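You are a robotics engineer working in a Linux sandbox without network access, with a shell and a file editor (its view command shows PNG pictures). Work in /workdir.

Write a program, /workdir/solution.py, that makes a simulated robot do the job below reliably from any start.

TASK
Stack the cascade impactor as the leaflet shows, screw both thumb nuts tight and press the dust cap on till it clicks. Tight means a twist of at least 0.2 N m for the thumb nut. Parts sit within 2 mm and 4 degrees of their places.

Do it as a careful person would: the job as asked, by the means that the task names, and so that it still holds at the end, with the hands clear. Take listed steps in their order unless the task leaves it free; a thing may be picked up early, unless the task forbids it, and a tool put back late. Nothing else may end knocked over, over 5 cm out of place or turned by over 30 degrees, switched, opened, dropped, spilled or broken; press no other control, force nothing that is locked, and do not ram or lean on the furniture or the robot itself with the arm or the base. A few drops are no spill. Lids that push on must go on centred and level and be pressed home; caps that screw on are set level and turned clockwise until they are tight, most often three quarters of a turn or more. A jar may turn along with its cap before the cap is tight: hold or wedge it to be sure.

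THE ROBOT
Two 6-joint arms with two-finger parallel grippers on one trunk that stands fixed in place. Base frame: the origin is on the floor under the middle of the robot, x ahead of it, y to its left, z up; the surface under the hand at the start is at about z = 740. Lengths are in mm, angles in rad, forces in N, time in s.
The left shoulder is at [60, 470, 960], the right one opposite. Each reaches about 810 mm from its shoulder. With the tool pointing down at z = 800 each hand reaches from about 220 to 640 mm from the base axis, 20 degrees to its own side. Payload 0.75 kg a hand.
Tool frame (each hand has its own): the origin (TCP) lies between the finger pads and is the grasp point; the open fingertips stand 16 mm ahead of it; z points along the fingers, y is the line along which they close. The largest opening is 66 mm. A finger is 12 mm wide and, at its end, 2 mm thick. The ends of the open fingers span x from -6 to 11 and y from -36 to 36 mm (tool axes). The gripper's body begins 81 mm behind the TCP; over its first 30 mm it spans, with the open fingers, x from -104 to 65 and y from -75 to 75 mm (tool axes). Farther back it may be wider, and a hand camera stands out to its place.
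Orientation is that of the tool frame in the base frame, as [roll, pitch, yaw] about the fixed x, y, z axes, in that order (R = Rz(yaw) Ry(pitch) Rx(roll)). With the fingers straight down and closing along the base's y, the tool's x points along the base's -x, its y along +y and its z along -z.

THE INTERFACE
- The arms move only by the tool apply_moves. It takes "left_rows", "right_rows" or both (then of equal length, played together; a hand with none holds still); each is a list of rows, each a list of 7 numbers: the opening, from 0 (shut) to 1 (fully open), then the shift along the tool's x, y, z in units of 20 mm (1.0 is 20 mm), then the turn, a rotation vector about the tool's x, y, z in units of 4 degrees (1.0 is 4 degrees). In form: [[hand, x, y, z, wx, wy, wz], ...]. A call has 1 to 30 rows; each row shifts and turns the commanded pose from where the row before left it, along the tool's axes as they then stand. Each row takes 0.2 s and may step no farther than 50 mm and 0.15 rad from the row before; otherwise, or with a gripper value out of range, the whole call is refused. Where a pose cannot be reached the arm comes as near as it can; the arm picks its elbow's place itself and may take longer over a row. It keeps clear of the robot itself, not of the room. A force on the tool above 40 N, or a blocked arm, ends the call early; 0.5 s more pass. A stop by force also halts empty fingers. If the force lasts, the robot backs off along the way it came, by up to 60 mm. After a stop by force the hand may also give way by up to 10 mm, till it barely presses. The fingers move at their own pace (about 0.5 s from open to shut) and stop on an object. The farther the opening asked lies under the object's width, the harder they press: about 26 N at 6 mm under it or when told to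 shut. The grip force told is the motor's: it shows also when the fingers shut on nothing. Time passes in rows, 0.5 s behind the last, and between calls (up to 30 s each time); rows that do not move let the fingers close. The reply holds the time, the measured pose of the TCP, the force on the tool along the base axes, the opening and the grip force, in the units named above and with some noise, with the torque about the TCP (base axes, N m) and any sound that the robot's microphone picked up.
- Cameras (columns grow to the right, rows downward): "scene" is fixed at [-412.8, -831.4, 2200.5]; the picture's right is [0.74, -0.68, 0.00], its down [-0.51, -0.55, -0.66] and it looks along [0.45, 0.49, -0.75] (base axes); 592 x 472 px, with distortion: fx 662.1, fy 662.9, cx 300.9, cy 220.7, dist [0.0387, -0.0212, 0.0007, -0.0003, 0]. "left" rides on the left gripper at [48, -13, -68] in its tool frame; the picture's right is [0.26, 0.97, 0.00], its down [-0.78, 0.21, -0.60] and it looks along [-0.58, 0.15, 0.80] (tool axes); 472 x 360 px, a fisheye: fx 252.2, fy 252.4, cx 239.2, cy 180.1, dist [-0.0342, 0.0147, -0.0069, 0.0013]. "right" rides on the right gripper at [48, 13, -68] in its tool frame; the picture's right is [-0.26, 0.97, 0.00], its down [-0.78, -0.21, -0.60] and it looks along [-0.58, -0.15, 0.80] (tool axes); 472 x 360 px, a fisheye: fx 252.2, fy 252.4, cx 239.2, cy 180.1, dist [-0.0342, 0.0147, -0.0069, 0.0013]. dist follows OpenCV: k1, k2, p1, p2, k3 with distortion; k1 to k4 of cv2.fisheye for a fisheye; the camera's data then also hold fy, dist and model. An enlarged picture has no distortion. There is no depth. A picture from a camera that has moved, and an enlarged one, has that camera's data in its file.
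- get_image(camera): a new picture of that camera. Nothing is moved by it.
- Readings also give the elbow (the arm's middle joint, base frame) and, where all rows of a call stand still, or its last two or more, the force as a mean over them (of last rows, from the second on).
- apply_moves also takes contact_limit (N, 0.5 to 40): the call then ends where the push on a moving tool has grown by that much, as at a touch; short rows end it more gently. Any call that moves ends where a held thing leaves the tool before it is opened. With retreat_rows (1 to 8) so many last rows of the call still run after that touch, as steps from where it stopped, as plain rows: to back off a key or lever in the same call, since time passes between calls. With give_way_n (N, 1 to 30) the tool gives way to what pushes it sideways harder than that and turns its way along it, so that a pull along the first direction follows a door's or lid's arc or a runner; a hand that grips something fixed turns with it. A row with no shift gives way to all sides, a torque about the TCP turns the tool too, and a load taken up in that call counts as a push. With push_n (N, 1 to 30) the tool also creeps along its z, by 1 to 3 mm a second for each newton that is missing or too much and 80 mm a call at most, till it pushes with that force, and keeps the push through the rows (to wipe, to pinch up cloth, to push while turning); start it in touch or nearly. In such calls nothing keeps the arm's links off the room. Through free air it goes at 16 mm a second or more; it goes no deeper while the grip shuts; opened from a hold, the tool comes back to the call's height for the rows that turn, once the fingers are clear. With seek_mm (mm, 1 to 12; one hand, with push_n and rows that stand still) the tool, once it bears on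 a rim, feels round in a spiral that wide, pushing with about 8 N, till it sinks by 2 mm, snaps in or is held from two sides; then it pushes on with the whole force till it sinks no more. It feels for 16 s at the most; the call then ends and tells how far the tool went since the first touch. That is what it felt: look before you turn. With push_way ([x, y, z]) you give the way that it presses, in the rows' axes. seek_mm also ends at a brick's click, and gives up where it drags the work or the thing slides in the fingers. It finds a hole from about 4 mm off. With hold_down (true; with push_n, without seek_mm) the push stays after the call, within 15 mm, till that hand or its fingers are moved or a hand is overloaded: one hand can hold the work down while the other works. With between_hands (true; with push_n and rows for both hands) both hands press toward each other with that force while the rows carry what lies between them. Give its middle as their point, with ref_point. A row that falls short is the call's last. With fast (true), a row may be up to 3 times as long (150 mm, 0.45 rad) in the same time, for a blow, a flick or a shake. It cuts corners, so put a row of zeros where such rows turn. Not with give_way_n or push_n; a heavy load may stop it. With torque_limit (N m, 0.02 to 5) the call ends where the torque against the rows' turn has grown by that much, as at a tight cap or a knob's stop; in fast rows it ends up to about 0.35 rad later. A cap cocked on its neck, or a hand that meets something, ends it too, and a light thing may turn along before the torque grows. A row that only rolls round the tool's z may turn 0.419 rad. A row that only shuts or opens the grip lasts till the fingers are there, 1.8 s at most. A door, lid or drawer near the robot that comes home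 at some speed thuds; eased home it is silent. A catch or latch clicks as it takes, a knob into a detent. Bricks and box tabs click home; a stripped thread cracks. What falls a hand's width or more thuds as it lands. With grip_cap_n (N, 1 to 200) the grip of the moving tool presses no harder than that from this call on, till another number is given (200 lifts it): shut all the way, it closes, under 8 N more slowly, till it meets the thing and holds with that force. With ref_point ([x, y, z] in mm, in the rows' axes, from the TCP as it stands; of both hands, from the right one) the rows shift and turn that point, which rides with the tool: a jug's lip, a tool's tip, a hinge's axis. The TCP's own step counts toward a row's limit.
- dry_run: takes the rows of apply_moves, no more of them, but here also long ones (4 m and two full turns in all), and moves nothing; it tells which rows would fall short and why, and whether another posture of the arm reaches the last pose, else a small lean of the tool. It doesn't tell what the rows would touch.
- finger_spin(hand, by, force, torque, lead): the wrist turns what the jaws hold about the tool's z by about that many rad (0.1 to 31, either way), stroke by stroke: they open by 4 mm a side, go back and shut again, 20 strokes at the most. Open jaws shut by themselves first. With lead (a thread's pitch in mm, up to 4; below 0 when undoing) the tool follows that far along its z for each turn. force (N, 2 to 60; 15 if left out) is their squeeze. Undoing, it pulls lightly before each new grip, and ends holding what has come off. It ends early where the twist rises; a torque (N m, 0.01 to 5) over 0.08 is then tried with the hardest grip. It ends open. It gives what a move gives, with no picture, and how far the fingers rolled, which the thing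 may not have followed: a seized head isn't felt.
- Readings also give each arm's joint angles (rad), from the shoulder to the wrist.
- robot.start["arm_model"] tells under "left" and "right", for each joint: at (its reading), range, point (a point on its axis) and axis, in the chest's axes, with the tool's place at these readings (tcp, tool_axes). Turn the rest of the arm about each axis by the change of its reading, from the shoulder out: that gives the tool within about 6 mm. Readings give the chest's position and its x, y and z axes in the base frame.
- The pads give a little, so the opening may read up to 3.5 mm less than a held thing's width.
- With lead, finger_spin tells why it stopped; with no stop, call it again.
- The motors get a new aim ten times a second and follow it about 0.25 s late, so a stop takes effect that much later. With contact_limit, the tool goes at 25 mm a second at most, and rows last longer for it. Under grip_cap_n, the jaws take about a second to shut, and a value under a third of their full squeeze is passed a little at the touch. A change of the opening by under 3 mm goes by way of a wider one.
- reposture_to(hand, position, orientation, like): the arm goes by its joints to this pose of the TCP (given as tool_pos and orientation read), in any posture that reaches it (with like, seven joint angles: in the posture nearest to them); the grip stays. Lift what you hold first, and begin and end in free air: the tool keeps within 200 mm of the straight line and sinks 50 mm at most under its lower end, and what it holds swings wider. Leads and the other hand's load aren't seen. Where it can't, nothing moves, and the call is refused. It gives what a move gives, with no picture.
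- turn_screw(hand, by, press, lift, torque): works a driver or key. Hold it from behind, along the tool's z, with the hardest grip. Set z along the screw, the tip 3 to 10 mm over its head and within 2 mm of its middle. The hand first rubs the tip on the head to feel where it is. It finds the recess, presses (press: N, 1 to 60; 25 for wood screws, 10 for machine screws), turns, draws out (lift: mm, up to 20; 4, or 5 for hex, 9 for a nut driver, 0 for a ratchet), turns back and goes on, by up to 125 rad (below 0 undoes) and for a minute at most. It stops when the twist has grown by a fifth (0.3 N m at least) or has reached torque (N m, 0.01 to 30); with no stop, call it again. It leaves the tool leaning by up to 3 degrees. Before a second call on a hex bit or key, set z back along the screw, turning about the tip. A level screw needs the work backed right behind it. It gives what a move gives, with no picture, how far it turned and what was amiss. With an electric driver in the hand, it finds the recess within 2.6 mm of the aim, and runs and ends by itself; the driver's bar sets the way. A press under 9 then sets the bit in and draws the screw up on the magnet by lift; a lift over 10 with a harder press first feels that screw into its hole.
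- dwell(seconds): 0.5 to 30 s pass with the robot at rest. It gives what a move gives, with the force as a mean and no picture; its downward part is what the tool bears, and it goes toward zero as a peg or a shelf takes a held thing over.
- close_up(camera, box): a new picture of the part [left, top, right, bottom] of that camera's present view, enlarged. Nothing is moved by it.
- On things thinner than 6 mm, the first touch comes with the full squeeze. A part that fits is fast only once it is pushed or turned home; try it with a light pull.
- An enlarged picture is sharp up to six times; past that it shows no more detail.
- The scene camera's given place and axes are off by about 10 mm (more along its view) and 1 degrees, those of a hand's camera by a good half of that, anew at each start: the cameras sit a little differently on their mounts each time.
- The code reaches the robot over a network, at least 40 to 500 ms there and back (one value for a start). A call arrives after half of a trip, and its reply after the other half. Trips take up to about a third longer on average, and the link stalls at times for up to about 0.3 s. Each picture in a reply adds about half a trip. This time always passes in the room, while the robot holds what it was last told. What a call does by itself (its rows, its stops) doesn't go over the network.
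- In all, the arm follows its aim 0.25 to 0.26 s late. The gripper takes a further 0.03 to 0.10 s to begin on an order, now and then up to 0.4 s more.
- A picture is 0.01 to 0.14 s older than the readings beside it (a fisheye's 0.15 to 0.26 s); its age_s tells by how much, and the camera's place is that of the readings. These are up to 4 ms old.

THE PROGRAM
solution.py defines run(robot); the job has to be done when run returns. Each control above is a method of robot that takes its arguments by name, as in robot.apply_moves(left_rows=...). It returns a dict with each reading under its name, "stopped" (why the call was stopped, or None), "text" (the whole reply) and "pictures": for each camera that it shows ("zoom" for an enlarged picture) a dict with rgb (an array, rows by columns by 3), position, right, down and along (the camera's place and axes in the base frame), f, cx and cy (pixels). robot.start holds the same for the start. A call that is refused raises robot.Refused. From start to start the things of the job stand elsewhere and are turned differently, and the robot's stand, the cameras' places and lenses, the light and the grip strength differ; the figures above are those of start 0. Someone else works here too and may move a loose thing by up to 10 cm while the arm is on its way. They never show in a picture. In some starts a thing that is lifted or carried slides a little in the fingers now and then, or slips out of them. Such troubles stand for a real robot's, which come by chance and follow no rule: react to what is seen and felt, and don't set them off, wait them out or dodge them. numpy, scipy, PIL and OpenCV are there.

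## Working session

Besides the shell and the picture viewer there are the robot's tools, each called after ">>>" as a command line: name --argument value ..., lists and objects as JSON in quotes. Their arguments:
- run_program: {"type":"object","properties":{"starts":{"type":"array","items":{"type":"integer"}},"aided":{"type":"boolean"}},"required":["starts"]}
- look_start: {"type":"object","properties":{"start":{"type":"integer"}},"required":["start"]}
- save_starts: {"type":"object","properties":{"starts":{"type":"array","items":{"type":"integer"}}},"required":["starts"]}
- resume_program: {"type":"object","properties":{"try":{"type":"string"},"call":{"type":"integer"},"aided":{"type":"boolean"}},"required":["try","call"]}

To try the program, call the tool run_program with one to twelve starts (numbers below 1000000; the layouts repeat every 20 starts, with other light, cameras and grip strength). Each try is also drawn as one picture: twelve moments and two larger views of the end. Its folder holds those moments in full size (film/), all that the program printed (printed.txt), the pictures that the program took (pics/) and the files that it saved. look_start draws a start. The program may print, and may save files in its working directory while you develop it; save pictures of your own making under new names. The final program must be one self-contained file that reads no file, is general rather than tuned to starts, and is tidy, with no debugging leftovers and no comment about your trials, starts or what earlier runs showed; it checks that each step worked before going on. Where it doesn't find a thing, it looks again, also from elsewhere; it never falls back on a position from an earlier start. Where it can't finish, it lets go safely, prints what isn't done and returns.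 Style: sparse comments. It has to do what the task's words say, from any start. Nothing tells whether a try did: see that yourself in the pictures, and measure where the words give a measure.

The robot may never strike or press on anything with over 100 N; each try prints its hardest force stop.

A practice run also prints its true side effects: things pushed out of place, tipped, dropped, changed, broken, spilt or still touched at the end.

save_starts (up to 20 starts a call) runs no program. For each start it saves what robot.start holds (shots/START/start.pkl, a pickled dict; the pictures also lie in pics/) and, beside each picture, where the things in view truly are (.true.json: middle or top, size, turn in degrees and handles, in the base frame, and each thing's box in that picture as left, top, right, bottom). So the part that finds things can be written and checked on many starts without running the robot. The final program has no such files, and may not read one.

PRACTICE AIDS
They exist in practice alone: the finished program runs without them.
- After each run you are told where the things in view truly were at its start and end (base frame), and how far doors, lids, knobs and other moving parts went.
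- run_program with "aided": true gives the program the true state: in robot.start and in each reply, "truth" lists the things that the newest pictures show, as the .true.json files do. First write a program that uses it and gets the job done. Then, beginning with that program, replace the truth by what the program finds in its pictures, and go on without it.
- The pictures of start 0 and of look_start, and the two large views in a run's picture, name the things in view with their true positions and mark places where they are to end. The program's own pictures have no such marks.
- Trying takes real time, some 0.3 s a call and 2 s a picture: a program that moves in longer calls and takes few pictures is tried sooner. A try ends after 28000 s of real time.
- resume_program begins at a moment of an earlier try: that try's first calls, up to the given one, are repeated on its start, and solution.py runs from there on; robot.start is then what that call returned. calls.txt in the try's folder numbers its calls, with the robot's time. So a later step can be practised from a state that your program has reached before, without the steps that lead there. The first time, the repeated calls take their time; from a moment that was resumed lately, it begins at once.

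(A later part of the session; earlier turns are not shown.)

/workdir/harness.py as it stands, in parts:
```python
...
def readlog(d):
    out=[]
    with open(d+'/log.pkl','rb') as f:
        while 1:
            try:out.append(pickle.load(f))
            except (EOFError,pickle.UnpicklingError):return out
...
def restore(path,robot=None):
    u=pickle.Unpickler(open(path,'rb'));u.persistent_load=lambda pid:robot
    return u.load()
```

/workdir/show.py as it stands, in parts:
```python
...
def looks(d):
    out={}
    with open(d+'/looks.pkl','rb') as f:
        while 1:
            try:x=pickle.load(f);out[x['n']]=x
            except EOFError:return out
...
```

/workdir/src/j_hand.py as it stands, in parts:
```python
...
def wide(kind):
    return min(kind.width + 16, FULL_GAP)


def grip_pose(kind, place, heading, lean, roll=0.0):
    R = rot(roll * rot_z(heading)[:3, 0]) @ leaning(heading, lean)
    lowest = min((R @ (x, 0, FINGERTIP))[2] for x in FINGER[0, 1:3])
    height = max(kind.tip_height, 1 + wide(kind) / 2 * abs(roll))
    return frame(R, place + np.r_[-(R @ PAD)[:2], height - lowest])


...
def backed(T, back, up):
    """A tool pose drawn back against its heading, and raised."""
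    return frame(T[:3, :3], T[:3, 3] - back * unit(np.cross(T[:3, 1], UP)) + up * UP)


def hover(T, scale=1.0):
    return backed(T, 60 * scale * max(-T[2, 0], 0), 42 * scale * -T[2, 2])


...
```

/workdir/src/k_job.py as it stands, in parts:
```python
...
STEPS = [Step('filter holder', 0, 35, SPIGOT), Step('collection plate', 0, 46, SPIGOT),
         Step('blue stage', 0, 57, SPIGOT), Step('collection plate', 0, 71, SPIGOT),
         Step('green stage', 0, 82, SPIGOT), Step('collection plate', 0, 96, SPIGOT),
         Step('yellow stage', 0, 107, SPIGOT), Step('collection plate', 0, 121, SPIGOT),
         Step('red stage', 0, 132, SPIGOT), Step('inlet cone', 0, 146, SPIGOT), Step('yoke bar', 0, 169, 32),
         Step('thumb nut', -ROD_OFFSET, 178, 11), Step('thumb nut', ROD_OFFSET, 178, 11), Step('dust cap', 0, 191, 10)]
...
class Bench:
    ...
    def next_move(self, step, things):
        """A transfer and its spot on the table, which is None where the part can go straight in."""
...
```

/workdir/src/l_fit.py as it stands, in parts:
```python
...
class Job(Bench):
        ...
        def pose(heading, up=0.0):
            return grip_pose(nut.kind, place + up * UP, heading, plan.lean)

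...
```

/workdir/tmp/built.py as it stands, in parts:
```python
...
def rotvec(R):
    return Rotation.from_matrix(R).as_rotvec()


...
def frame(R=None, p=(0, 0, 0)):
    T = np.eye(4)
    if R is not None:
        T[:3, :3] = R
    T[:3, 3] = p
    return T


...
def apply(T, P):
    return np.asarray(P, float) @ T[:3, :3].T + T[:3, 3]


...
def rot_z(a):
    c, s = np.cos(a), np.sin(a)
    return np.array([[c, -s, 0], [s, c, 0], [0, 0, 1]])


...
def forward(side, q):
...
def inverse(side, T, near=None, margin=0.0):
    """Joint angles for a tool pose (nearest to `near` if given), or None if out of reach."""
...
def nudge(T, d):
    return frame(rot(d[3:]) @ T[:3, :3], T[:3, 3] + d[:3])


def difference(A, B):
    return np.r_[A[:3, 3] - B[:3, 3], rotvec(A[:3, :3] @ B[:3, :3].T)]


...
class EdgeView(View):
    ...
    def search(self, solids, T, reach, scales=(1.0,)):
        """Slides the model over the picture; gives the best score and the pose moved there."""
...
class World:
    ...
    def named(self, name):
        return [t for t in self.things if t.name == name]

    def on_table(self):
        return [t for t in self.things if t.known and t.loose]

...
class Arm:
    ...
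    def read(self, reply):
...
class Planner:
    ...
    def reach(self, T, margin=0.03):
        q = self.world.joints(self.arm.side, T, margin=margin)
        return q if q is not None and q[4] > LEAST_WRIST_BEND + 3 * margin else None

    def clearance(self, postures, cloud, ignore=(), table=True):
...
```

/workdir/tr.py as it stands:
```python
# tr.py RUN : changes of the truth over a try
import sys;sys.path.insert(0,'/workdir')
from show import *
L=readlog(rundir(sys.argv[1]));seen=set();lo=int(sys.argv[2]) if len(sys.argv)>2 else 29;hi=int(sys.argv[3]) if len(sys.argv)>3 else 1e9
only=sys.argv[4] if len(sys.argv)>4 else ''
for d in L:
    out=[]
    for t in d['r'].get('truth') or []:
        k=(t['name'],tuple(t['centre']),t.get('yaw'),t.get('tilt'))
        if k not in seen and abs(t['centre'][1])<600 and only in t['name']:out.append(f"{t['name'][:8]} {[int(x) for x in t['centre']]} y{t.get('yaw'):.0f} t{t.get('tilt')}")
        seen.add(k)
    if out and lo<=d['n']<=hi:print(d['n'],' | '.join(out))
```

```bash
cd /workdir; export OMP_NUM_THREADS=1; cat > tmp/jd6.py <<'E'
import sys,glob;sys.path[:0]=['/workdir/src','/workdir']
from harness import *
from l_fit import *
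from show import looks
np.set_printoptions(precision=2,suppress=True,linewidth=200)
for run,side in (('024_start14','right'),('024_start7','left')):
  L=readlog('runs/'+run);K=looks('runs/'+run)
  class R: start=L[0]['r']
  a=Arm(side,R,None);M=[];J=[];rec=[]
  for d in L[1:]:
    r=d['r']
    if side+'_tool_pos' in r:
        a.read(r);c=np.array(r[side+'_joint angles'])[[0,1,3,4,5,6]]*a.signs;J.append(a.q-c)
    elif side in r['pictures']:
        p=r['pictures'][side];C=frame(rot(rotvec(np.c_[p['right'],p['down'],p['along']])),p['position'])
        M.append([inv(forward(side,a.q))@C,inv(forward(side,c))@C]);rec.append((d['n'],a.q,c,C))
  print(p['position'],p['right'])
  for k in (0,1):
    D=np.array([difference(m[k],M[0][k]) for m in M])*[1,1,1,1e3,1e3,1e3];print(run,k,D.std(0))
  print('fine-coarse',np.mean(J,0)*1e3,np.std(J,0)*1e3)
  D=np.array([difference(m[0],M[0][0]) for m in M]).mean(0);M0=nudge(M[0][0],D)
  qc=np.array([inverse(side,C@inv(M0),q,-0.1) for n,q,c,C in rec]);qf=np.array([r[1] for r in rec]);qq=np.array([r[2] for r in rec])
  print('cam-fine',(qc-qf).std(0)*1e3,'cam-coarse',(qc-qq).std(0)*1e3)
  for nm,Q in (('cam',qc),('fine',qf),('coarse',qq)):print(nm,'tick',np.abs(np.exp(4096j*Q).mean(0)))
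E
python tmp/jd6.py
```

```text
[ 349.8  -59.9 1078.4] [-0.89  0.46  0.01]
024_start14 0 [0.56 0.24 0.24 1.16 1.1  0.89]
024_start14 1 [0.6  0.33 0.3  1.17 1.11 1.17]
fine-coarse [-0.02 -0.09  0.16  0.07 -0.48  0.88] [0.74 1.02 1.49 1.23 1.37 1.25]
cam-fine [0.82 1.17 2.13 2.65 1.73 3.16] cam-coarse [1.01 0.98 1.64 2.57 1.34 3.13]
cam tick [0.1  0.05 0.1  0.07 0.19 0.06]
fine tick [0.06 0.1  0.11 0.01 0.1  0.04]
coarse tick [0.1  0.04 0.09 0.04 0.1  0.1 ]
[ 374.1   94.5 1033.3] [ 0.56  0.83 -0.02]
024_start7 0 [0.3  0.2  0.22 0.92 1.07 0.75]
024_start7 1 [0.41 0.29 0.36 0.95 1.28 1.15]
fine-coarse [ 0.13 -0.06 -0.08  0.08 -0.25 -0.79] [0.83 0.97 1.49 1.11 1.33 1.06]
cam-fine [0.62 1.03 1.83 1.07 1.44 1.08] cam-coarse [0.82 0.98 1.66 1.14 1.24 0.91]
cam tick [0.05 0.12 0.02 0.02 0.19 0.06]
fine tick [0.05 0.18 0.04 0.08 0.02 0.21]
coarse tick [0.1  0.04 0.08 0.1  0.12 0.09]
```

```bash
cd /workdir; export OMP_NUM_THREADS=1; grep -B6 -A3 "left the tool" runs/021_start0/out.txt | cut -c1-150; grep -l "left the tool" runs/*/printed.txt; echo; python - <<'E'
import glob,re
for f in sorted(glob.glob('runs/02*/out.txt'))+sorted(glob.glob('runs/01*/out.txt')):
    cur=None;out=[];picks=0;moved=0
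    for l in open(f):
        if ' == ' in l:cur=' '.join(l.split()[2:4]);picks+=1
        if ' screw ' in l:cur=None
        moved+='not where it was' in l and 'base' not in l
        m=re.match(r'(\d+) load \[.*?\] \[(.*?)\]',l)
        if m and cur:
            v=[float(x) for x in m.group(2).split()]
            if max(map(abs,v[:3]))>2.2 or abs(v[4])>4:out.append(f'{m.group(1)} {cur[:6]} {v[0]},{v[2]},{v[4]}')
    print(f[5:-8],picks,moved,' | '.join(out))
E
```

```text
107 load [0.4, 0.71, 0.62] [ 2.5  1.1 -0.1 -0.3  0.5  0.4] 54.1
107 seat [0.3 0.3 0.2] [0.1 0.2]
108 == collection plate left [6.4 1.8 4.1] [10.   2.6 52.   0.   0.1]
110 look left [] 4 [ 0.2  0.6  0.  -0.8  0.2  0.9]
112 look left [] 2 [-0.3 -0.3  0.1  0.   0.3  0.4]
113 at grip [ 0.  -0.4  0.3 -3.9 -2.1  1.1]
115 SETBACK collection plate left arm stopped: stopped in row 10 (left hand): the held thing left the tool; the commanded pose is now the measured one
147 review [('red stage', 3), ('yellow stage', 4), ('green stage', 5), ('yoke bar', 6), ('dust cap', 6), ('base', 8), ('inlet cone', 3), ('collection 
147 found []
147 == collection plate left [8.  2.3 5. ] [ 0.   2.3 47.   0.   1.6]
runs/021_start0/printed.txt
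runs/022_start0/printed.txt
runs/024_start11/printed.txt

020_start8 1 0 23 dust c 0.9,2.3,-0.9
021_start0 20 0 107 blue s 2.5,-0.1,0.5 | 305 red st 2.3,1.9,-0.1 | 396 yoke b -1.8,2.7,15.1 | 498 thumb  -3.3,2.6,-1.7 | 500 thumb  -2.0,2.9,-1.4 | 581 thumb  -2.0,2.7,-1.8 | 970 thumb  4.3,-7.1,9.8 | 981 thumb  -3.5,4.9,0.9 | 1007 thumb  1.7,-0.3,5.7
021_start1 18 0 63 filter 3.8,0.7,2.4 | 225 collec 4.0,1.5,0.1 | 544 thumb  -1.7,3.1,2.2
021_start2 22 1 71 filter 2.5,0.3,0.5 | 90 collec 4.6,-1.7,1.1 | 297 collec -0.4,2.4,-0.6 | 322 red st -0.6,2.7,-0.9
021_start3 21 0 51 filter 4.0,0.9,2.2 | 171 green  0.8,2.5,0.3 | 393 inlet  -0.6,5.5,0.9
021_start4 17 0 48 filter 2.4,0.1,0.5
021_start6 20 2 70 collec 2.4,0.1,0.9 | 293 red st 2.7,1.0,0.2 | 356 yoke b 3.1,3.9,0.6 | 789 thumb  -2.5,4.8,1.8
022_start0 0 0 
023_start0 0 0 
024_start10 15 0 101 blue s 4.6,3.0,2.6 | 127 collec -0.1,4.7,0.7 | 194 yellow 3.0,3.2,-1.1 | 344 inlet  4.5,0.1,2.8 | 400 thumb  0.9,-3.3,2.0
024_start11 20 5 255 collec 1.1,2.3,-0.3 | 349 yoke b 1.8,3.4,0.1 | 405 thumb  1.1,-6.4,-6.6 | 419 thumb  0.2,2.8,-2.3
024_start13 21 2 53 filter 1.5,2.6,-0.2 | 287 yoke b 3.2,3.5,0.4
024_start14 15 1 103 collec -1.1,3.7,-5.9 | 110 collec 2.7,-3.0,2.4
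024_start15 16 0 59 filter 3.3,0.7,0.6
024_start16 2 0 
024_start18 14 0 233 collec 4.2,1.7,-0.2 | 255 red st 1.6,2.6,0.3
024_start19 17 2 336 yoke b 1.7,2.5,0.2
024_start2 17 0 69 filter 2.7,0.7,0.4
024_start3 17 0 170 green  0.4,2.9,0.6
024_start5 14 0 
024_start7 15 0 135 collec 2.5,2.1,1.6 | 256 red st 0.9,-1.0,0.0 | 679 thumb  1.0,-0.7,8.1
010_start33 0 0 
011_start33 0 0 
012_start8 13 0 331 inlet  0.9,-1.2,0.4 | 358 yoke b 0.2,-0.9,4.2 | 360 yoke b 5.1,1.4,5.9
012_start9 12 0 
013_start9 1 0 
014_start9 0 0 
015_start9 0 0 
016_start9 0 0 
017_start6 1 0 
017_start8 10 0 74 collec 2.7,0.3,0.4
018_start8 1 0 
019_start8 10 1 222 thumb  0.9,-0.9,6.3 | 460 dust c -6.0,-7.8,-16.8 | 463 dust c 2.6,-0.6,23.8 | 490 dust c -4.2,-2.3,29.5 | 493 dust c -4.6,-2.5,-32.4 | 544 dust c -0.8,-3.9,-9.2 | 575 dust c -0.3,-2.3,-32.0 | 580 dust c 3.3,-7.2,-1.1
```

```bash
cd /workdir; export OMP_NUM_THREADS=1; sed -n 1,118p src/d_shapes.py; cat src/e_fit.py
```

```text
from b_cam import *

SIGHT_STEPS = 0.6 * 1.3 ** np.arange(20)


def circle(x, y, z, r, weight=1.0):
    a = np.linspace(0, 2 * np.pi, int(16 + 2.6 * r), endpoint=False)
    c, s, o = np.cos(a), np.sin(a), np.ones_like(a)
    return np.c_[x + r * c, y + r * s, z * o, -s, c, 0 * o, weight * o]


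def segment(a, b, weight=1.0, spacing=2.5):
    a, b = np.array(a, float), np.array(b, float)
    n = int(max(2, np.linalg.norm(b - a) / spacing))
    t = (np.arange(n)[:, None] + 0.5) / n
    return np.c_[a + t * (b - a), np.tile(unit(b - a), (n, 1)), np.full(n, weight)]


def beyond(*excess):
    """Signed distance from a box, given by how far a point lies beyond each pair of its faces."""
    excess = np.array(excess)
    return np.linalg.norm(np.maximum(excess, 0), axis=0) + np.minimum(excess.max(0), 0)


def distance(solids, P):
    return np.min([s.distance(P) for s in solids], 0)


class Turned:
    """A solid of revolution: its profile (r, z) and the circles (r, z, weight) that show on it."""

    def __init__(self, profile, circles, at=(0, 0)):
        self.profile, self.at = np.array(profile, float), np.array(at, float)
        self.fixed = np.vstack([circle(*at, z, r, w) for r, z, w in circles])
        size = (self.profile.max(0) * 10).astype(int) + 5
        self.section = np.zeros(size[::-1], np.uint8)
        cv2.fillPoly(self.section, [np.round(self.profile * 10).astype(np.int32) + [0, 2]], 1)
        self.section = cv2.erode(self.section, np.ones((3, 3), np.uint8)).astype(bool)

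    def edges(self, eye):
        out = [self.fixed]
        d = eye[:2] - self.at
        for (r0, z0), (r1, z1) in zip(self.profile, self.profile[1:]):
            if r0 == r1 and z1 - z0 > 2.5 and np.linalg.norm(d) > r0 + 1:
                for s in (-1, 1):
                    a = np.arctan2(d[1], d[0]) + s * np.arccos(r0 / np.linalg.norm(d))
                    x, y = self.at + r0 * np.array([np.cos(a), np.sin(a)])
                    out.append(segment((x, y, z0), (x, y, z1), spacing=max(1.0, (z1 - z0) / 30)))
        return np.vstack(out)

    def hides(self, P, D, reach):
        Q = P[:, :2] - self.at
        nearest = -(Q * D[:, :2]).sum(1) / np.maximum((D[:, :2] ** 2).sum(1), 1e-6)
        t = np.c_[np.tile(SIGHT_STEPS, (len(P), 1)), np.maximum(nearest, 0.6)]
        t = np.minimum(t, reach[:, None])
        r = np.hypot(Q[:, :1] + t * D[:, :1], Q[:, 1:] + t * D[:, 1:2])
        rows = np.clip(np.round((P[:, 2:] + t * D[:, 2:]) * 10).astype(int) + 2, 0, len(self.section) - 1)
        return self.section[rows, np.minimum(np.round(r * 10).astype(int), self.section.shape[1] - 1)].any(1)

    def distance(self, P):
        r = np.linalg.norm(P[..., :2] - self.at, axis=-1)
        return np.min([beyond(r - max(r0, r1), np.abs(P[..., 2] - (z0 + z1) / 2) - (z1 - z0) / 2)
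                       for (r0, z0), (r1, z1) in zip(self.profile, self.profile[1:]) if z1 > z0], 0)


class Slab:
    """A flat bar on z = 0 with holes (x, r) along its middle."""

    def __init__(self, length, width, height, holes=()):
        self.half, self.height, self.holes = np.array([length, width]) / 2, height, holes
        corners = [self.half * s for s in ((1, 1), (-1, 1), (-1, -1), (1, -1))]
        out = []
        for a, b in zip(corners, corners[1:] + corners[:1]):
            out += [segment((*a, height), (*b, height)), segment((*a, 0), (*b, 0), 0.4),
                    segment((*a, 0), (*a, height), 0.7)]
        out += [circle(x, 0, height, r, 0.6) for x, r in holes]
        self.fixed = np.vstack(out)

    def edges(self, eye):
        return self.fixed

    def hides(self, P, D, reach):
        X = P[:, None] + np.minimum(SIGHT_STEPS, reach[:, None])[..., None] * D[:, None]
        inside = np.all(np.abs(X[..., :2]) < self.half - 0.1, -1) & (X[..., 2] > 0.1) & (X[..., 2] < self.height - 0.1)
        for x, r in self.holes:
            inside &= np.hypot(X[..., 0] - x, X[..., 1]) > r + 0.1
        return inside.any(1)

    def distance(self, P):
        x, y, z = np.moveaxis(np.abs(P - [0, 0, self.height / 2]), -1, 0)
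        return beyond(x - self.half[0], y - self.half[1], z - self.height / 2)


class Placed:
    """Solids set at a pose within a larger assembly."""

    def __init__(self, solids, pose):
        self.solids, self.pose, self.back = solids, pose, inv(pose)

    def edges(self, eye):
        E = np.vstack([s.edges(apply(self.back, eye)) for s in self.solids])
        return np.c_[apply(self.pose, E[:, :3]), E[:, 3:6] @ self.pose[:3, :3].T, E[:, 6]]

    def hides(self, P, D, reach):
        return np.any([s.hides(apply(self.back, P), D @ self.pose[:3, :3], reach) for s in self.solids], 0)

    def distance(self, P):
        return distance(self.solids, apply(self.back, P))


FINGERTIP = 15.6
# Sections of a finger: distance from the tip, x from and to, y from and to (beyond half the gap).
FINGER = np.array([[0, -1.2, 8.6, 0, 2], [14, -6.2, 11.5, 1.4, 8.2], [28, -11.2, 14.4, 2.8, 14.3],
                   [45, -17.2, 18, 4.5, 21.8], [52, -20.5, 21, 5, 25], [58, -24, 26, 5.3, 27],
                   [68, -29, 29.5, 6.3, 28.5], [76, -27, 27, 7, 29], [90, -21, 21, 7, 29]])


class Fingers:
from d_shapes import *
from collections import namedtuple

Fit = namedtuple('Fit', 'pose information slope match shown points')


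def sample(image, uv):
    uv = np.asarray(uv, np.float32)
    flat = uv.reshape(-1, uv.shape[-2], 2)
    out = cv2.remap(image, flat[..., 0], flat[..., 1], cv2.INTER_LINEAR, borderMode=cv2.BORDER_REPLICATE)
    return out.reshape(uv.shape[:-1] + image.shape[2:])


def nudge(T, d):
    return frame(rot(d[3:]) @ T[:3, :3], T[:3, 3] + d[:3])


def difference(A, B):
    return np.r_[A[:3, 3] - B[:3, 3], rotvec(A[:3, :3] @ B[:3, :3].T)]


def spread(shift, turn):
    return np.diag(np.square(np.r_[np.broadcast_to(shift, 3), np.broadcast_to(turn, 3)]))


class EdgeView(View):
    """A picture prepared for laying models over its edges."""

    def __init__(self, pic):
        super().__init__(pic)
        self.smooth = cv2.GaussianBlur(self.rgb.astype(np.float32), (0, 0), 0.7)
        tone = np.log(self.smooth + 25)
        gx, gy = cv2.Sobel(tone, -1, 1, 0) / 8, cv2.Sobel(tone, -1, 0, 1) / 8
        power = (gx * gx + gy * gy).sum(-1)
        self.grain = np.dstack([(gx * gx - gy * gy).sum(-1), 2 * (gx * gy).sum(-1)]) / (power + 0.004)[..., None]
        self.inside = np.zeros((self.h, self.w), np.uint8)
        self.inside[3:-3, 3:-3] = 1
        if self.model == 'fisheye':
            v, u = np.mgrid[:self.h, :self.w]
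            self.inside[np.hypot(u - self.c[0], v - self.c[1]) > 0.98 * self.f[0]] = 0
        self.blockers = []

    def shows(self, uv):
        k = np.round(uv).astype(int)
        return self.inside[np.clip(k[..., 1], 0, self.h - 1), np.clip(k[..., 0], 0, self.w - 1)] > 0

    def model_edges(self, solids, T):
        """The edge points of a model that this picture can show, and their share of all that face it."""
        eye = apply(inv(T), self.pose[:3, 3])
        E = np.vstack([s.edges(eye) for s in solids])
        E = E[unhidden(solids, E[:, :3], eye)]
        whole = max(E[:, 6].sum(), 1)
        P = apply(inv(self.pose) @ T, E[:, :3])
        E = E[self.shows(self.project(P)) & (P[:, 2] > 10)]
        for others, B in self.blockers:
            to_blocker = inv(self.pose @ B) @ T
            E = E[unhidden(others, apply(to_blocker, E[:, :3]), apply(to_blocker, eye))]
        return E, E[:, 6].sum() / whole

    def trace(self, E, T):
        """Pixels and unit normals of model edges."""
        M = inv(self.pose) @ T
        uv = self.project(apply(M, E[:, :3]))
        along = self.project(apply(M, E[:, :3] + 0.2 * E[:, 3:6])) - uv
        return uv, unit(along[:, ::-1] * [1, -1])

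    def search(self, solids, T, reach, scales=(1.0,)):
        """Slides the model over the picture; gives the best score and the pose moved there."""
        E = self.model_edges(solids, T)[0]
        E = E[::len(E) // 150 + 1]
        uv, n = self.trace(E, T)
        origin = self.pixel(T[:3, 3])
        wanted = (np.c_[n[:, 0] ** 2 - n[:, 1] ** 2, 2 * n[:, 0] * n[:, 1]] * E[:, 6:]).astype(np.float32)
        pad = 2 * reach + 1
        grain = np.pad(self.grain * self.inside[..., None], ((pad, pad), (pad, pad), (0, 0)))
        windows = np.lib.stride_tricks.sliding_window_view(grain, (pad, pad), (0, 1))
        best = (-1.0, T)
        for scale in scales:
            k = np.round(origin + (uv - origin) * scale).astype(int) + pad - reach
            k = np.clip(k, 0, [self.w + pad, self.h + pad])
            total = np.einsum('ncvu,nc->vu', windows[k[:, 1], k[:, 0]], wanted)
            v, u = np.unravel_index(total.argmax(), total.shape)
            score = total[v, u] / (E[:, 6].sum() + 5)
            if score > best[0]:
                far = np.linalg.norm(T[:3, 3] - self.pose[:3, 3]) / scale
                best = (score, frame(T[:3, :3], apply(self.pose, self.ray(origin + [u - reach, v - reach]) * far)))
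        return best

    def nearest_edges(self, uv, n, width):
        steps = np.arange(-int(5 * width) - 3, int(5 * width) + 4) * 0.5
        line = sample(self.smooth, uv[:, None] + steps[:, None] * n[:, None])
        rise = line[:, 2:] - line[:, :-2]
        level = line[:, 2:-2] + 25
        a, b, c = (np.linalg.norm(r / level, axis=-1) for r in (rise[:, :-2], rise[:, 1:-1], rise[:, 2:]))
        place = steps[2:-2] + 0.25 * (a - c) / np.minimum(a - 2 * b + c, -1e-6)
        strength = np.where((b >= a) & (b > c), b * b / (b * b + 0.004), 0)
        pick = np.arange(len(uv)), (strength * np.sqrt(b) * np.exp(-0.5 * (steps[2:-2] / width) ** 2)).argmax(1)
        offset = np.clip(place[pick], steps[0], steps[-1])
        g = unit(sample(self.grain, uv + offset[:, None] * n))
        aligned = g[:, 0] * (n[:, 0] ** 2 - n[:, 1] ** 2) + g[:, 1] * 2 * n[:, 0] * n[:, 1]
        return offset, strength[pick] * np.clip(2 * aligned - 0.8, 0, 1)

    def fit(self, solids, T, slack, prior=None, widths=(2.5, 1.5, 1, 1)):
        """Refines a pose on the edges; slack is the covariance of the prior pose (base axes)."""
        prior = T if prior is None else prior
        pull = np.linalg.inv(slack)
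        for k, width in enumerate(widths):
            if k % 2 == 0:
                E, shown = self.model_edges(solids, T)
            if len(E) < 15:
                return Fit(T, np.zeros((6, 6)), np.zeros(6), 0.0, 0.0, 0)
            uv, n = self.trace(E, T)
            offset, strength = self.nearest_edges(uv, n, width)
            arm = E[:, :3] @ T[:3, :3].T
            G = np.stack([((self.pixel(arm + T[:3, 3] + 0.1 * e) - uv) * n).sum(1) * 10 for e in np.eye(3)], 1)
            J = np.c_[G, np.cross(arm, G)]
            miss = offset
            for _ in range(4):
                w = E[:, 6] * strength / (1 + (miss / (0.6 * width)) ** 2) ** 2
                H = (J * w[:, None]).T @ J
                step = np.linalg.solve(H + pull, J.T @ (w * offset) + pull @ difference(prior, T))
                miss = offset - J @ step
            T = nudge(T, step)
        met = E[:, 6] * np.minimum(2 * strength, 1) * np.exp(-0.5 * (miss / width) ** 2)
        return Fit(T, H, J.T @ (w * miss), met.sum() / E[:, 6].sum(), shown, len(E))
```

```bash
cd /workdir; export OMP_NUM_THREADS=1; cat > tmp/r13.py <<'E'
import sys,glob;sys.path[:0]=['/workdir/src','/workdir']
from harness import *
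from l_fit import *
np.set_printoptions(precision=1,suppress=True,linewidth=200)
job=restore('runs/024_start13/state_x_619.pkl');W=job.world
print([(t.name,W.x[t.slot]) for t in W.on_table()],W.leaflet[:3,3])
step=STEPS[job.done];things=[t for t in W.named(step.name) if t in W.on_table()]
move,spot=job.next_move(step,things);g=move.take;h=g.hand;th=things[0]
G=grip_pose(th.kind,W.pose(th)[:3,3],g.heading,g.lean);H=hover(G,1.3);h.arm.opening=wide(th.kind)
for gap in (43,66):
  cloud=h.cloud(gap)
  for up in (0,20,35,60,80,120,150,230):
    q=h.reach(backed(H,0,up));print(gap,up,None if q is None else round(h.clearance([q],cloud),1),end=' | ')
  print()
print(h.arm.gap,H[:3,3])
E
python tmp/r13.py; python tr.py 024_start13 520 590 | grep -o "^[0-9]*\|thumb nu \[[0-9, -]*74[0-9]\]\|impactor [^|]*" | paste -sd' '
```

```text
[('dust cap', array([ 315.8, -344.9,    0.1])), ('base', array([418.9,  94.2,   1.7])), ('thumb nut', array([420.3, -81. ,  -0.5]))] [528.  22. 740.]
43 0 10.8 | 43 20 2.4 | 43 35 3.9 | 43 60 13.0 | 43 80 18.6 | 43 120 38.3 | 43 150 62.5 | 43 230 None | 
66 0 10.8 | 66 20 2.4 | 66 35 3.9 | 66 60 12.6 | 66 80 14.5 | 66 120 35.8 | 66 150 59.4 | 66 230 None | 
66.0 [404.1 -52.9 812.6]
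524 impactor [415, 55, 834] y-88 t0  525 impactor [416, 61, 835] y-88 t0  526 impactor [415, 92, 834] y-84 t0  thumb nu [497, -4, 747] 527 impactor [415, 93, 834] y-84 t0  thumb nu [497, -4, 747] 528 thumb nu [498, -4, 747] 576 thumb nu [498, -2, 748] 577 579 580 581 583 thumb nu [417, -82, 749] 584 thumb nu [417, -82, 747]
```

```bash
cd /workdir; export OMP_NUM_THREADS=1; cat tmp/fin.py; for k in 2 3 5 7 10 15 18 19; do echo $k; python tmp/fin.py 024_start$k 4 7 10 11 14; done; python - <<'E'
import sys;sys.path[:0]=['/workdir']
from harness import *
L=readlog('runs/024_start15')
for t in L[-1]['r']['truth']:print(t)
E
```

```text
# true offsets of stacked parts from the base axis at given steps (aided runs)
import sys,glob,re;sys.path[:0]=['/workdir/src','/workdir']
from harness import *
from l_fit import *
np.set_printoptions(precision=1,suppress=True,linewidth=250)
def offs(tr):
    b=[t for t in tr if 'base' in t['name']][0];B=frame(rot_z(np.radians(b['yaw'])),(*b['centre'][:2],739.3))
    o=sorted((apply(inv(B),t['centre']) for t in tr if t is not b and t['name']!='leaflet'),key=lambda o:o[2])
    return ' '.join(f'({p[0]:.1f},{p[1]:.1f})' for p in o if p[2]>30)
for d in sorted(glob.glob('runs/'+sys.argv[1]+'*')):
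    L=readlog(d);print(d)
    for k in sys.argv[2:]:
        for f in glob.glob(d+f'/state_{k}_*'):
            n=int(re.search(r'_(\d+)\.pkl',f).group(1));print('  ',k,offs(L[n]['r']['truth']))
2
runs/024_start2
   4 (0.5,0.9) (0.5,0.9) (1.3,0.4) (0.9,-0.5)
   7 (0.0,0.0) (0.9,-0.4) (1.3,0.5) (0.9,-0.4) (0.9,-0.4) (1.8,-0.9) (1.8,-0.9)
   10 (0.4,0.9) (1.3,0.5) (1.3,0.5) (1.3,0.5) (0.9,-0.4) (0.9,-0.4) (0.9,-0.4) (0.9,-0.4) (1.8,-0.8) (1.8,-0.8)
   11 (0.4,0.9) (1.3,0.5) (1.3,0.5) (1.3,0.5) (0.9,-0.4) (0.9,-0.4) (0.9,-0.4) (0.9,-0.4) (0.9,-0.4) (0.0,0.0) (0.0,0.0)
   14 (0.4,0.9) (0.4,0.9) (0.7,1.9) (0.7,1.9) (0.7,1.9) (0.4,0.9) (1.3,0.6) (0.4,0.9) (0.4,0.9) (0.4,0.9) (0.4,0.9) (48.5,-0.2) (-47.5,-0.2) (1.3,0.6)
3
runs/024_start3
   4 (1.0,0.0) (1.0,1.0) (1.0,1.0) (1.0,0.0)
   7 (1.0,0.0) (1.0,0.0) (1.0,1.0) (1.0,1.0) (1.0,1.0) (0.0,0.0) (0.0,0.0)
   10 (-0.0,1.0) (1.0,1.0) (1.0,1.0) (2.0,0.0) (2.0,0.0) (3.0,0.1) (3.0,0.1) (3.0,0.1) (3.0,-0.9) (3.0,-0.9)
   11 (-0.0,1.0) (1.0,1.0) (1.0,1.0) (2.0,0.0) (2.0,0.0) (1.0,1.0) (1.0,1.0) (1.0,1.0) (-0.0,1.0) (-0.0,1.0) (0.0,0.0)
   14 (0.0,0.0) (0.0,1.0) (0.0,1.0) (1.0,1.0) (1.0,1.0) (1.0,1.0) (0.0,1.0) (0.0,1.0) (0.0,1.0) (-1.0,1.0) (-1.0,0.0) (-48.0,0.0) (48.0,0.0) (-1.0,1.0)
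5
runs/024_start5
   4 (0.0,0.0) (-0.2,1.0) (-0.2,1.0) (-0.2,1.0)
   7 (0.0,0.0) (0.0,0.0) (0.0,0.0) (0.0,0.0) (0.0,0.0) (0.0,0.0) (0.0,0.0)
   10 (-0.1,1.0) (-0.1,1.0) (-0.1,1.0) (-0.1,1.0) (-0.1,1.0) (-0.1,1.0) (-0.1,1.0) (-1.1,0.9) (-0.1,1.0) (-1.0,-0.1)
   11 (-0.1,1.0) (-0.1,1.0) (-0.1,1.0) (-0.1,1.0) (-0.1,1.0) (-0.1,1.0) (-0.1,1.0) (-1.1,0.9) (-0.0,0.0) (-0.0,0.0) (0.1,-1.0)
   14 (0.0,0.0) (0.0,0.0) (-0.3,1.0) (0.7,1.2) (0.7,1.2) (0.7,1.2) (0.0,0.0) (0.0,0.0) (1.0,0.3) (1.2,-0.7) (0.3,-1.0) (-48.5,-0.6) (47.8,-0.7) (1.2,-0.7)
7
runs/024_start7
   4 (0.0,0.0) (-1.0,-0.2) (-330.4,705.0) (-1.0,-0.2) (-0.8,-1.1)
   7 (0.0,0.0) (0.0,0.0) (0.2,-1.0) (0.2,-1.0) (0.0,0.0) (0.0,0.0) (0.2,-1.0)
   10 (1.0,0.2) (0.0,0.0) (0.0,0.0) (0.0,0.0) (1.0,0.2) (0.0,0.0) (0.0,0.0) (0.0,0.0) (-1.2,0.8) (-1.2,0.8)
   11 (1.0,0.2) (0.0,0.0) (0.0,0.0) (0.0,0.0) (1.0,0.2) (0.0,0.0) (0.0,0.0) (0.0,0.0) (0.0,0.0) (0.0,0.0) (1.0,0.2)
   14 (0.0,-0.0) (0.1,-1.0) (0.1,-1.0) (0.1,-1.0) (0.1,-1.0) (0.1,-1.0) (-1.0,-0.1) (-1.0,-0.1) (-1.0,-0.1) (-1.0,-0.1) (0.0,-0.0) (48.1,-0.5) (-48.0,-0.5) (-1.0,-0.1)
10
runs/024_start10
   4 (0.0,0.0) (1.0,0.0) (1.0,1.0) (0.0,0.0)
   7 (0.0,0.0) (0.0,0.0) (0.0,0.0) (0.0,1.0) (0.0,1.0) (0.0,0.0) (0.0,0.0)
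   10 (0.0,0.0) (0.0,0.0) (0.0,0.0) (0.0,1.0) (0.0,0.0) (0.0,0.0) (0.0,-1.0) (0.0,-2.0) (0.0,-2.0) (0.0,-2.0)
   11 (0.0,0.0) (0.0,0.0) (0.0,0.0) (0.0,1.0) (0.0,0.0) (0.0,0.0) (0.0,-1.0) (0.0,-1.0) (0.0,-1.0) (0.0,0.0) (0.0,-1.0)
   14 (-0.0,1.0) (1.0,1.0) (-0.0,1.0) (-0.1,2.0) (-0.1,2.0) (0.9,2.0) (0.9,2.0) (1.0,1.0) (1.0,1.0) (1.0,0.0) (-0.0,1.0) (-48.0,0.3) (48.0,0.7) (1.0,0.0)
15
runs/024_start15
   4 (-1.0,0.3) (0.0,0.0) (0.0,0.0) (1.0,-0.3)
   7 (0.0,0.0) (0.0,0.0) (0.0,0.0) (1.0,-0.3) (0.0,0.0) (1.0,-0.3) (1.0,-0.3)
   10 (0.0,0.0) (0.0,0.0) (1.0,-0.3) (0.0,0.0) (1.0,-0.3) (1.0,-0.3) (1.7,-1.5) (1.7,-1.5) (2.6,-1.7) (2.4,-2.7)
   11 (0.0,0.0) (0.0,0.0) (1.0,-0.3) (0.0,0.0) (1.0,-0.3) (1.0,-0.3) (1.7,-1.5) (1.7,-1.5) (1.7,-1.5) (0.7,-1.2) (0.0,0.0)
   14 (1.0,-0.2) (1.0,-0.2) (1.2,0.8) (2.1,0.6) (2.1,0.6) (3.1,0.5) (3.0,-0.5) (2.0,-0.3) (2.0,-0.3) (1.0,-0.2) (0.0,-0.0) (-47.8,-0.7) (48.7,-0.5) (1.0,-0.2)
18
runs/024_start18
   4 (1.0,-0.1) (1.0,-0.1) (1.0,-0.1) (1.0,-0.1)
   7 (0.0,0.0) (0.0,0.0) (0.0,0.0) (0.0,0.0) (-0.1,-1.0) (-0.1,-1.0) (-1.1,-0.9)
   10 (0.0,0.0) (0.0,0.0) (0.0,0.0) (0.0,0.0) (0.0,0.0) (-1.0,0.1) (-1.1,-0.9) (-1.1,-0.9) (-1.1,-0.9) (-1.1,-0.9)
   11 (0.0,0.0) (0.0,0.0) (0.0,0.0) (0.0,0.0) (0.0,0.0) (-1.0,0.1) (-1.1,-0.9) (0.0,0.0) (0.0,0.0) (-0.1,-1.0) (0.0,0.0)
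   14 (0.0,0.0) (1.0,0.2) (0.8,1.2) (1.8,1.3) (1.8,1.3) (1.8,1.3) (2.0,0.3) (1.0,0.2) (1.0,0.2) (0.2,-1.0) (0.2,-1.0) (47.7,0.3) (-47.7,-0.3) (0.2,-1.0)
19
runs/024_start19
   4 (0.0,0.0) (0.0,0.0) (0.0,0.0) (0.0,0.0)
   7 (1.0,-0.1) (1.1,0.9) (2.1,0.9) (2.1,0.9) (2.1,0.9) (1.1,0.9) (1.0,-0.1)
   10 (1.0,-0.1) (1.0,-0.1) (2.1,0.9) (2.1,0.9) (2.1,0.9) (2.1,0.9) (1.0,-0.1) (1.0,-0.1) (0.0,0.0) (0.0,0.0)
   11 (1.0,-0.1) (1.0,-0.1) (2.1,0.9) (2.1,0.9) (2.1,0.9) (2.1,0.9) (1.0,-0.1) (1.0,-0.1) (0.0,0.0) (0.0,0.0) (0.0,0.0)
   14 (-1.0,-0.1) (-1.0,-0.1) (-2.0,-0.1) (-2.0,-0.1) (-2.0,0.9) (-3.0,0.8) (-3.0,-0.2) (-2.0,-0.1) (-2.0,-0.1) (-1.0,-0.1) (-1.0,-0.1) (47.1,-0.5) (-48.1,0.5) (-1.0,-0.1)
{'name': 'impactor base', 'centre': [458.0, -28.0, 834.0], 'size': [140.0, 90.0, 189.0], 'yaw': -80.0, 'tilt': 0, 'foot_top_z': [740.0, 929.0]}
{'name': 'filter holder', 'centre': [458.0, -29.0, 783.0], 'size': [50.0, 50.0, 16.0], 'yaw': 67.0, 'tilt': 0, 'foot_top_z': [775.0, 791.0]}
{'name': 'collection plate', 'centre': [458.0, -29.0, 794.0], 'size': [50.0, 50.0, 16.0], 'yaw': -130.0, 'tilt': 0, 'foot_top_z': [786.0, 802.0]}
{'name': 'jet stage', 'centre': [459.0, -29.0, 806.0], 'size': [50.0, 50.0, 19.0], 'yaw': 40.0, 'tilt': 0, 'foot_top_z': [797.0, 816.0]}
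{'name': 'collection plate', 'centre': [459.0, -30.0, 819.0], 'size': [50.0, 50.0, 16.0], 'yaw': -89.0, 'tilt': 0, 'foot_top_z': [811.0, 827.0]}
{'name': 'jet stage', 'centre': [459.0, -30.0, 831.0], 'size': [50.0, 50.0, 19.0], 'yaw': 105.0, 'tilt': 0, 'foot_top_z': [821.0, 840.0]}
{'name': 'collection plate', 'centre': [459.0, -31.0, 843.0], 'size': [50.0, 50.0, 16.0], 'yaw': 42.0, 'tilt': 0, 'foot_top_z': [835.0, 851.0]}
{'name': 'jet stage', 'centre': [458.0, -31.0, 856.0], 'size': [50.0, 50.0, 19.0], 'yaw': -24.0, 'tilt': 0, 'foot_top_z': [846.0, 865.0]}
{'name': 'collection plate', 'centre': [458.0, -30.0, 868.0], 'size': [50.0, 50.0, 16.0], 'yaw': 170.0, 'tilt': 0, 'foot_top_z': [860.0, 876.0]}
{'name': 'jet stage', 'centre': [458.0, -30.0, 881.0], 'size': [50.0, 50.0, 19.0], 'yaw': 95.0, 'tilt': 0, 'foot_top_z': [871.0, 890.0]}
{'name': 'inlet cone', 'centre': [458.0, -29.0, 913.0], 'size': [50.0, 50.0, 55.0], 'yaw': -116.0, 'tilt': 0, 'foot_top_z': [885.0, 940.0]}
{'name': 'yoke bar', 'centre': [458.0, -28.0, 913.0], 'size': [124.0, 26.0, 9.0], 'yaw': 100.0, 'tilt': 0, 'foot_top_z': [908.0, 917.0]}
{'name': 'thumb nut', 'centre': [449.0, 19.0, 925.0], 'size': [27.0, 27.0, 15.0], 'yaw': -79.0, 'tilt': 0, 'foot_top_z': [917.0, 932.0]}
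{'name': 'thumb nut', 'centre': [466.0, -76.0, 925.0], 'size': [27.0, 27.0, 15.0], 'yaw': -111.0, 'tilt': 0, 'foot_top_z': [917.0, 932.0]}
{'name': 'dust cap', 'centre': [458.0, -29.0, 938.0], 'size': [20.0, 20.0, 15.0], 'yaw': -69.0, 'tilt': 0, 'foot_top_z': [930.0, 945.0]}
{'name': 'impinger head', 'centre': [314.0, 770.0, 803.0], 'size': [42.0, 36.0, 107.0], 'yaw': 90.0, 'tilt': 0, 'foot_top_z': [750.0, 857.0]}
```

```bash
cd /workdir; export OMP_NUM_THREADS=1; cat > tmp/bow.py <<'E'
# mid-stack offset from the base axis over time, in the program's base frame
import sys,glob,re;sys.path[:0]=['/workdir/src','/workdir']
from harness import *
from l_fit import *
for run in sys.argv[1:]:
    d='runs/'+run;L=readlog(d);f=glob.glob(d+'/state_11_*')[0];n0=int(re.search(r'_(\d+)\.pkl',f).group(1));W=restore(f).world;y0=W.x[W.base.slot][2]
    ev={}
    for l in open(d+'/out.txt'):
        w=l.split()
        if w[1] in('nut','wring','==','screw','press') and int(w[0])>=n0:ev[int(w[0])]=w[1]
    out=[];acc=[]
    for e in L[n0:]:
        tr=e['r']['truth'];b=[t for t in tr if 'base' in t['name']][0];y=np.radians(b['yaw']);y+=np.pi*(np.cos(y-y0)<0)
        B=frame(rot_z(y),(*b['centre'][:2],739.3));o=sorted((apply(inv(B),t['centre']) for t in tr if t is not b and t['size'][0]==50),key=lambda o:o[2])
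        if len(o)==10:acc.append(np.r_[np.mean(o[3:7],0)[:2],o[9][:2]])
        if e['n'] in ev and acc and (ev[e['n']]!='nut' or len(acc)>25) or e is L[-1]:
            m=np.mean(acc,0);acc=[];out.append(f"{ev.get(e['n'],'end')[:2]}({m[0]:.1f},{m[1]:.1f})")
    print(run,' '.join(out))
E
python tmp/bow.py 024_start15 024_start19 024_start18 024_start10 024_start2
```

```text
024_start15 ==(-0.9,0.5) sc(-0.9,0.5) nu(-0.9,0.5) nu(-1.1,0.5) nu(-1.1,0.6) nu(-0.8,0.8) nu(-0.9,0.2) wr(-1.0,-0.5) wr(-0.5,-0.6) ==(-0.5,-0.9) sc(-0.5,-0.9) nu(-0.4,-0.9) nu(-0.7,-0.8) nu(-0.2,-1.0) nu(-0.6,-0.5) nu(-0.5,-0.7) nu(-0.9,-0.8) wr(-1.3,-1.3) wr(-1.9,-0.9) ==(-2.6,-0.3) pr(-2.6,-0.3) pr(-2.6,-0.3) pr(-2.6,-0.3) pr(-2.6,-0.3) en(-2.6,-0.3)
024_start19 ==(-1.8,-0.6) sc(-1.8,-0.6) nu(-1.8,-0.8) nu(-1.6,-0.7) nu(-1.5,-0.3) nu(-1.5,-0.8) wr(-1.0,-1.3) sc(-0.6,-1.0) wr(-0.7,-1.0) wr(-0.7,-1.4) ==(-0.6,-1.7) sc(-0.7,-1.6) nu(-0.9,-1.0) nu(-0.9,-1.1) nu(-1.1,-1.1) nu(-1.2,-1.2) nu(-1.4,-1.0) wr(-1.6,-1.1) wr(-2.1,-1.3) ==(0.3,-0.8) ==(2.8,-0.4) pr(2.7,-0.4) pr(2.5,-0.4) pr(2.5,-0.4) pr(2.5,-0.4) en(2.1,-0.3)
024_start18 ==(0.5,0.2) sc(0.5,0.2) nu(0.5,0.2) nu(0.5,0.2) nu(0.6,-0.7) nu(0.4,-1.6) nu(0.6,-1.6) nu(0.4,-1.0) nu(0.2,-0.9) wr(0.3,-0.8) wr(0.4,-0.7) ==(0.2,-1.5) sc(0.2,-1.6) nu(0.2,-1.9) nu(0.1,-1.6) nu(-0.2,-1.9) nu(0.2,-1.4) nu(-0.7,-1.7) nu(-0.7,-2.0) nu(-0.7,-1.9) wr(-1.3,-1.3) wr(-1.7,-1.5) ==(-1.8,-1.1) pr(-1.8,-1.2) pr(-1.8,-1.3) pr(-1.8,-1.1) en(-1.8,-1.1)
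024_start10 ==(0.0,0.0) sc(0.0,0.1) nu(-0.1,0.3) nu(-0.9,0.4) nu(-0.4,0.1) nu(-0.4,-0.0) wr(-0.3,-0.0) wr(-0.0,0.0) ==(-0.0,0.2) sc(-0.0,0.2) nu(-0.6,0.2) nu(-0.5,0.2) nu(0.0,-0.5) nu(-0.0,-0.6) nu(-0.1,-0.7) wr(0.0,-0.8) wr(0.0,-1.4) ==(0.1,-2.0) pr(0.1,-2.0) pr(0.1,-2.0) pr(0.1,-2.0) pr(0.1,-2.0) pr(0.1,-2.0) en(-0.3,-2.0)
024_start2 ==(-1.0,0.2) sc(-1.0,0.2) nu(-0.8,0.3) nu(-0.6,0.3) nu(-0.4,0.6) nu(-0.7,-0.0) wr(-0.7,-0.3) wr(-0.7,-0.6) ==(-0.9,-1.0) sc(-0.9,-1.0) nu(-1.0,-1.1) nu(-0.6,-0.9) nu(-0.2,-2.2) nu(-0.4,-1.5) wr(-0.4,-1.8) wr(-0.7,-1.9) ==(-0.7,-1.9) pr(-0.7,-1.9) pr(-0.7,-1.9) pr(-0.7,-1.9) pr(-0.7,-1.9) pr(-0.7,-1.6) en(-0.8,-1.3)
```

```bash
cd /workdir; export OMP_NUM_THREADS=1; cat > tmp/bow2.py <<'E'
import sys,glob,re;sys.path[:0]=['/workdir/src','/workdir']
from harness import *
from l_fit import *
L=readlog('runs/'+sys.argv[1]);last=None
for e in L[int(sys.argv[2]):int(sys.argv[3])]:
    tr=e['r']['truth'];b=[t for t in tr if 'base' in t['name']][0]
    B=frame(rot_z(np.radians(b['yaw'])),(*b['centre'][:2],739.3));R=sorted((t for t in tr if t['size'][0]==50),key=lambda t:t['centre'][2]);o=[apply(inv(B),t['centre']) for t in R]
    y=[t for t in tr if 'yoke' in t['name']][0]
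    s=f"{b['centre']} {b['yaw']} t{b['tilt']} mid {np.mean(o[3:7],0)[:2].round(1)} tilts {''.join(str(t['tilt']) for t in R)} yoke t{y['tilt']} nuts {[int(t['yaw']-b['yaw']) for t in tr if 'nut' in t['name']]}"
    if s!=last:print(e['n'],e['r'].get('time_s'),s,e['r'].get('heard') or '')
    last=s
E
grep wring runs/024_start19/out.txt runs/024_start15/out.txt | cut -c1-110; python tmp/bow2.py 024_start19 812 900 | head -50; echo;  python tmp/bow2.py 024_start15 $(grep wring runs/024_start15/out.txt | tail -2 | head -1 | awk '{print $1-8}') 2000 | head -30
```

```text
runs/024_start19/out.txt:517 wring [-1.  4. 34. 26. 21. 20. 23. 21. 22. 15. 16. 15. 21. 22.]
runs/024_start19/out.txt:583 wring [ 4.  4. 19. 23. 35. 39.]
runs/024_start19/out.txt:596 wring [ 3.  2. 16. 26. 31. 41.]
runs/024_start19/out.txt:808 wring [ 6.  9. 19. 22. 27. 27. 26. 28. 25. 27. 30. 28. 30. 33.]
runs/024_start19/out.txt:819 wring [ 1.  5. 27. 36. 37. 40.]
runs/024_start15/out.txt:551 wring [ 0.  2. 47. 62. 59. 65.]
runs/024_start15/out.txt:568 wring [ 0.  6. 14.  6. 10. 20. 28. 40. 35.]
runs/024_start15/out.txt:809 wring [ 5. 10. 17. 14. 20. 23. 24. 26. 25. 23. 33. 27. 31. 30.]
runs/024_start15/out.txt:823 wring [ 4.  8. 27. 34. 43. 44.]
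812 1651.2 [441.0, -12.0, 834.0] -90.0 t0 mid [2.  1.5] tilts 0000000000 yoke t0 nuts [180, 104] 
815 1654.2 [442.0, -12.0, 834.0] -90.0 t0 mid [2.2 1. ] tilts 0000000000 yoke t0 nuts [180, 104] 
817 1656.0 [442.0, -12.0, 834.0] -90.0 t0 mid [2.2 1. ] tilts 0000000000 yoke t0 nuts [180, 103] 
818 1656.9 [442.0, -12.0, 834.0] -90.0 t0 mid [2.2 1. ] tilts 0000000000 yoke t0 nuts [180, 101] 
819 1657.8 [442.0, -12.0, 834.0] -90.0 t0 mid [2.2 1. ] tilts 0000000000 yoke t0 nuts [180, 99] 
820 1659.0 [442.0, -12.0, 834.0] -90.0 t0 mid [2.2 1. ] tilts 0000000000 yoke t0 nuts [180, 98] 
828 1698.3 [446.0, -25.0, 834.0] -91.0 t0 mid [0.7 1. ] tilts 0000000000 yoke t0 nuts [180, 98] 
829 1705.0 [446.0, -43.0, 834.0] -91.0 t0 mid [-1.3  1. ] tilts 0000000000 yoke t0 nuts [180, 98] 
837 1738.7 [450.0, -56.0, 834.0] -93.0 t0 mid [-1.5  0.4] tilts 0000000000 yoke t0 nuts [180, 98] 
838 1745.2 [449.0, -74.0, 834.0] -93.0 t0 mid [-2.8  0.4] tilts 0000000000 yoke t0 nuts [180, 98] 
897 1872.0 [449.0, -74.0, 834.0] -93.0 t0 mid [-2.5  0.4] tilts 0000000000 yoke t0 nuts [180, 98] 

801 1780.4 [457.0, -29.0, 834.0] -79.0 t0 mid [1.5 1.2] tilts 0000000000 yoke t0 nuts [25, -32] 
802 1781.6 [457.0, -29.0, 834.0] -79.0 t0 mid [1.5 1.2] tilts 0000000000 yoke t0 nuts [22, -32] 
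803 1782.7 [457.0, -29.0, 834.0] -79.0 t0 mid [1.5 1.2] tilts 0000000000 yoke t0 nuts [20, -32] 
804 1783.8 [457.0, -29.0, 834.0] -79.0 t0 mid [1.5 1.2] tilts 0000000000 yoke t0 nuts [17, -32] 
805 1784.8 [457.0, -29.0, 834.0] -79.0 t0 mid [1.5 1.2] tilts 0000000000 yoke t0 nuts [14, -32] 
806 1786.0 [457.0, -29.0, 834.0] -79.0 t0 mid [1.5 1.2] tilts 0000000000 yoke t0 nuts [12, -32] 
807 1787.1 [457.0, -29.0, 834.0] -79.0 t0 mid [1.5 1.2] tilts 0000000000 yoke t0 nuts [9, -32] 
808 1788.1 [457.0, -29.0, 834.0] -79.0 t0 mid [1.5 1.2] tilts 0000000000 yoke t0 nuts [7, -32] 
809 1789.2 [457.0, -29.0, 834.0] -79.0 t0 mid [1.5 1.2] tilts 0000000000 yoke t0 nuts [4, -32] 
819 1805.6 [458.0, -28.0, 834.0] -80.0 t0 mid [2.6 0.3] tilts 0000000000 yoke t0 nuts [5, -31] 
820 1806.7 [458.0, -28.0, 834.0] -80.0 t0 mid [2.6 0.3] tilts 0000000000 yoke t0 nuts [4, -31] 
822 1808.8 [458.0, -28.0, 834.0] -80.0 t0 mid [2.6 0.3] tilts 0000000000 yoke t0 nuts [2, -31] 
823 1809.9 [458.0, -28.0, 834.0] -80.0 t0 mid [2.6 0.3] tilts 0000000000 yoke t0 nuts [1, -31] 
```

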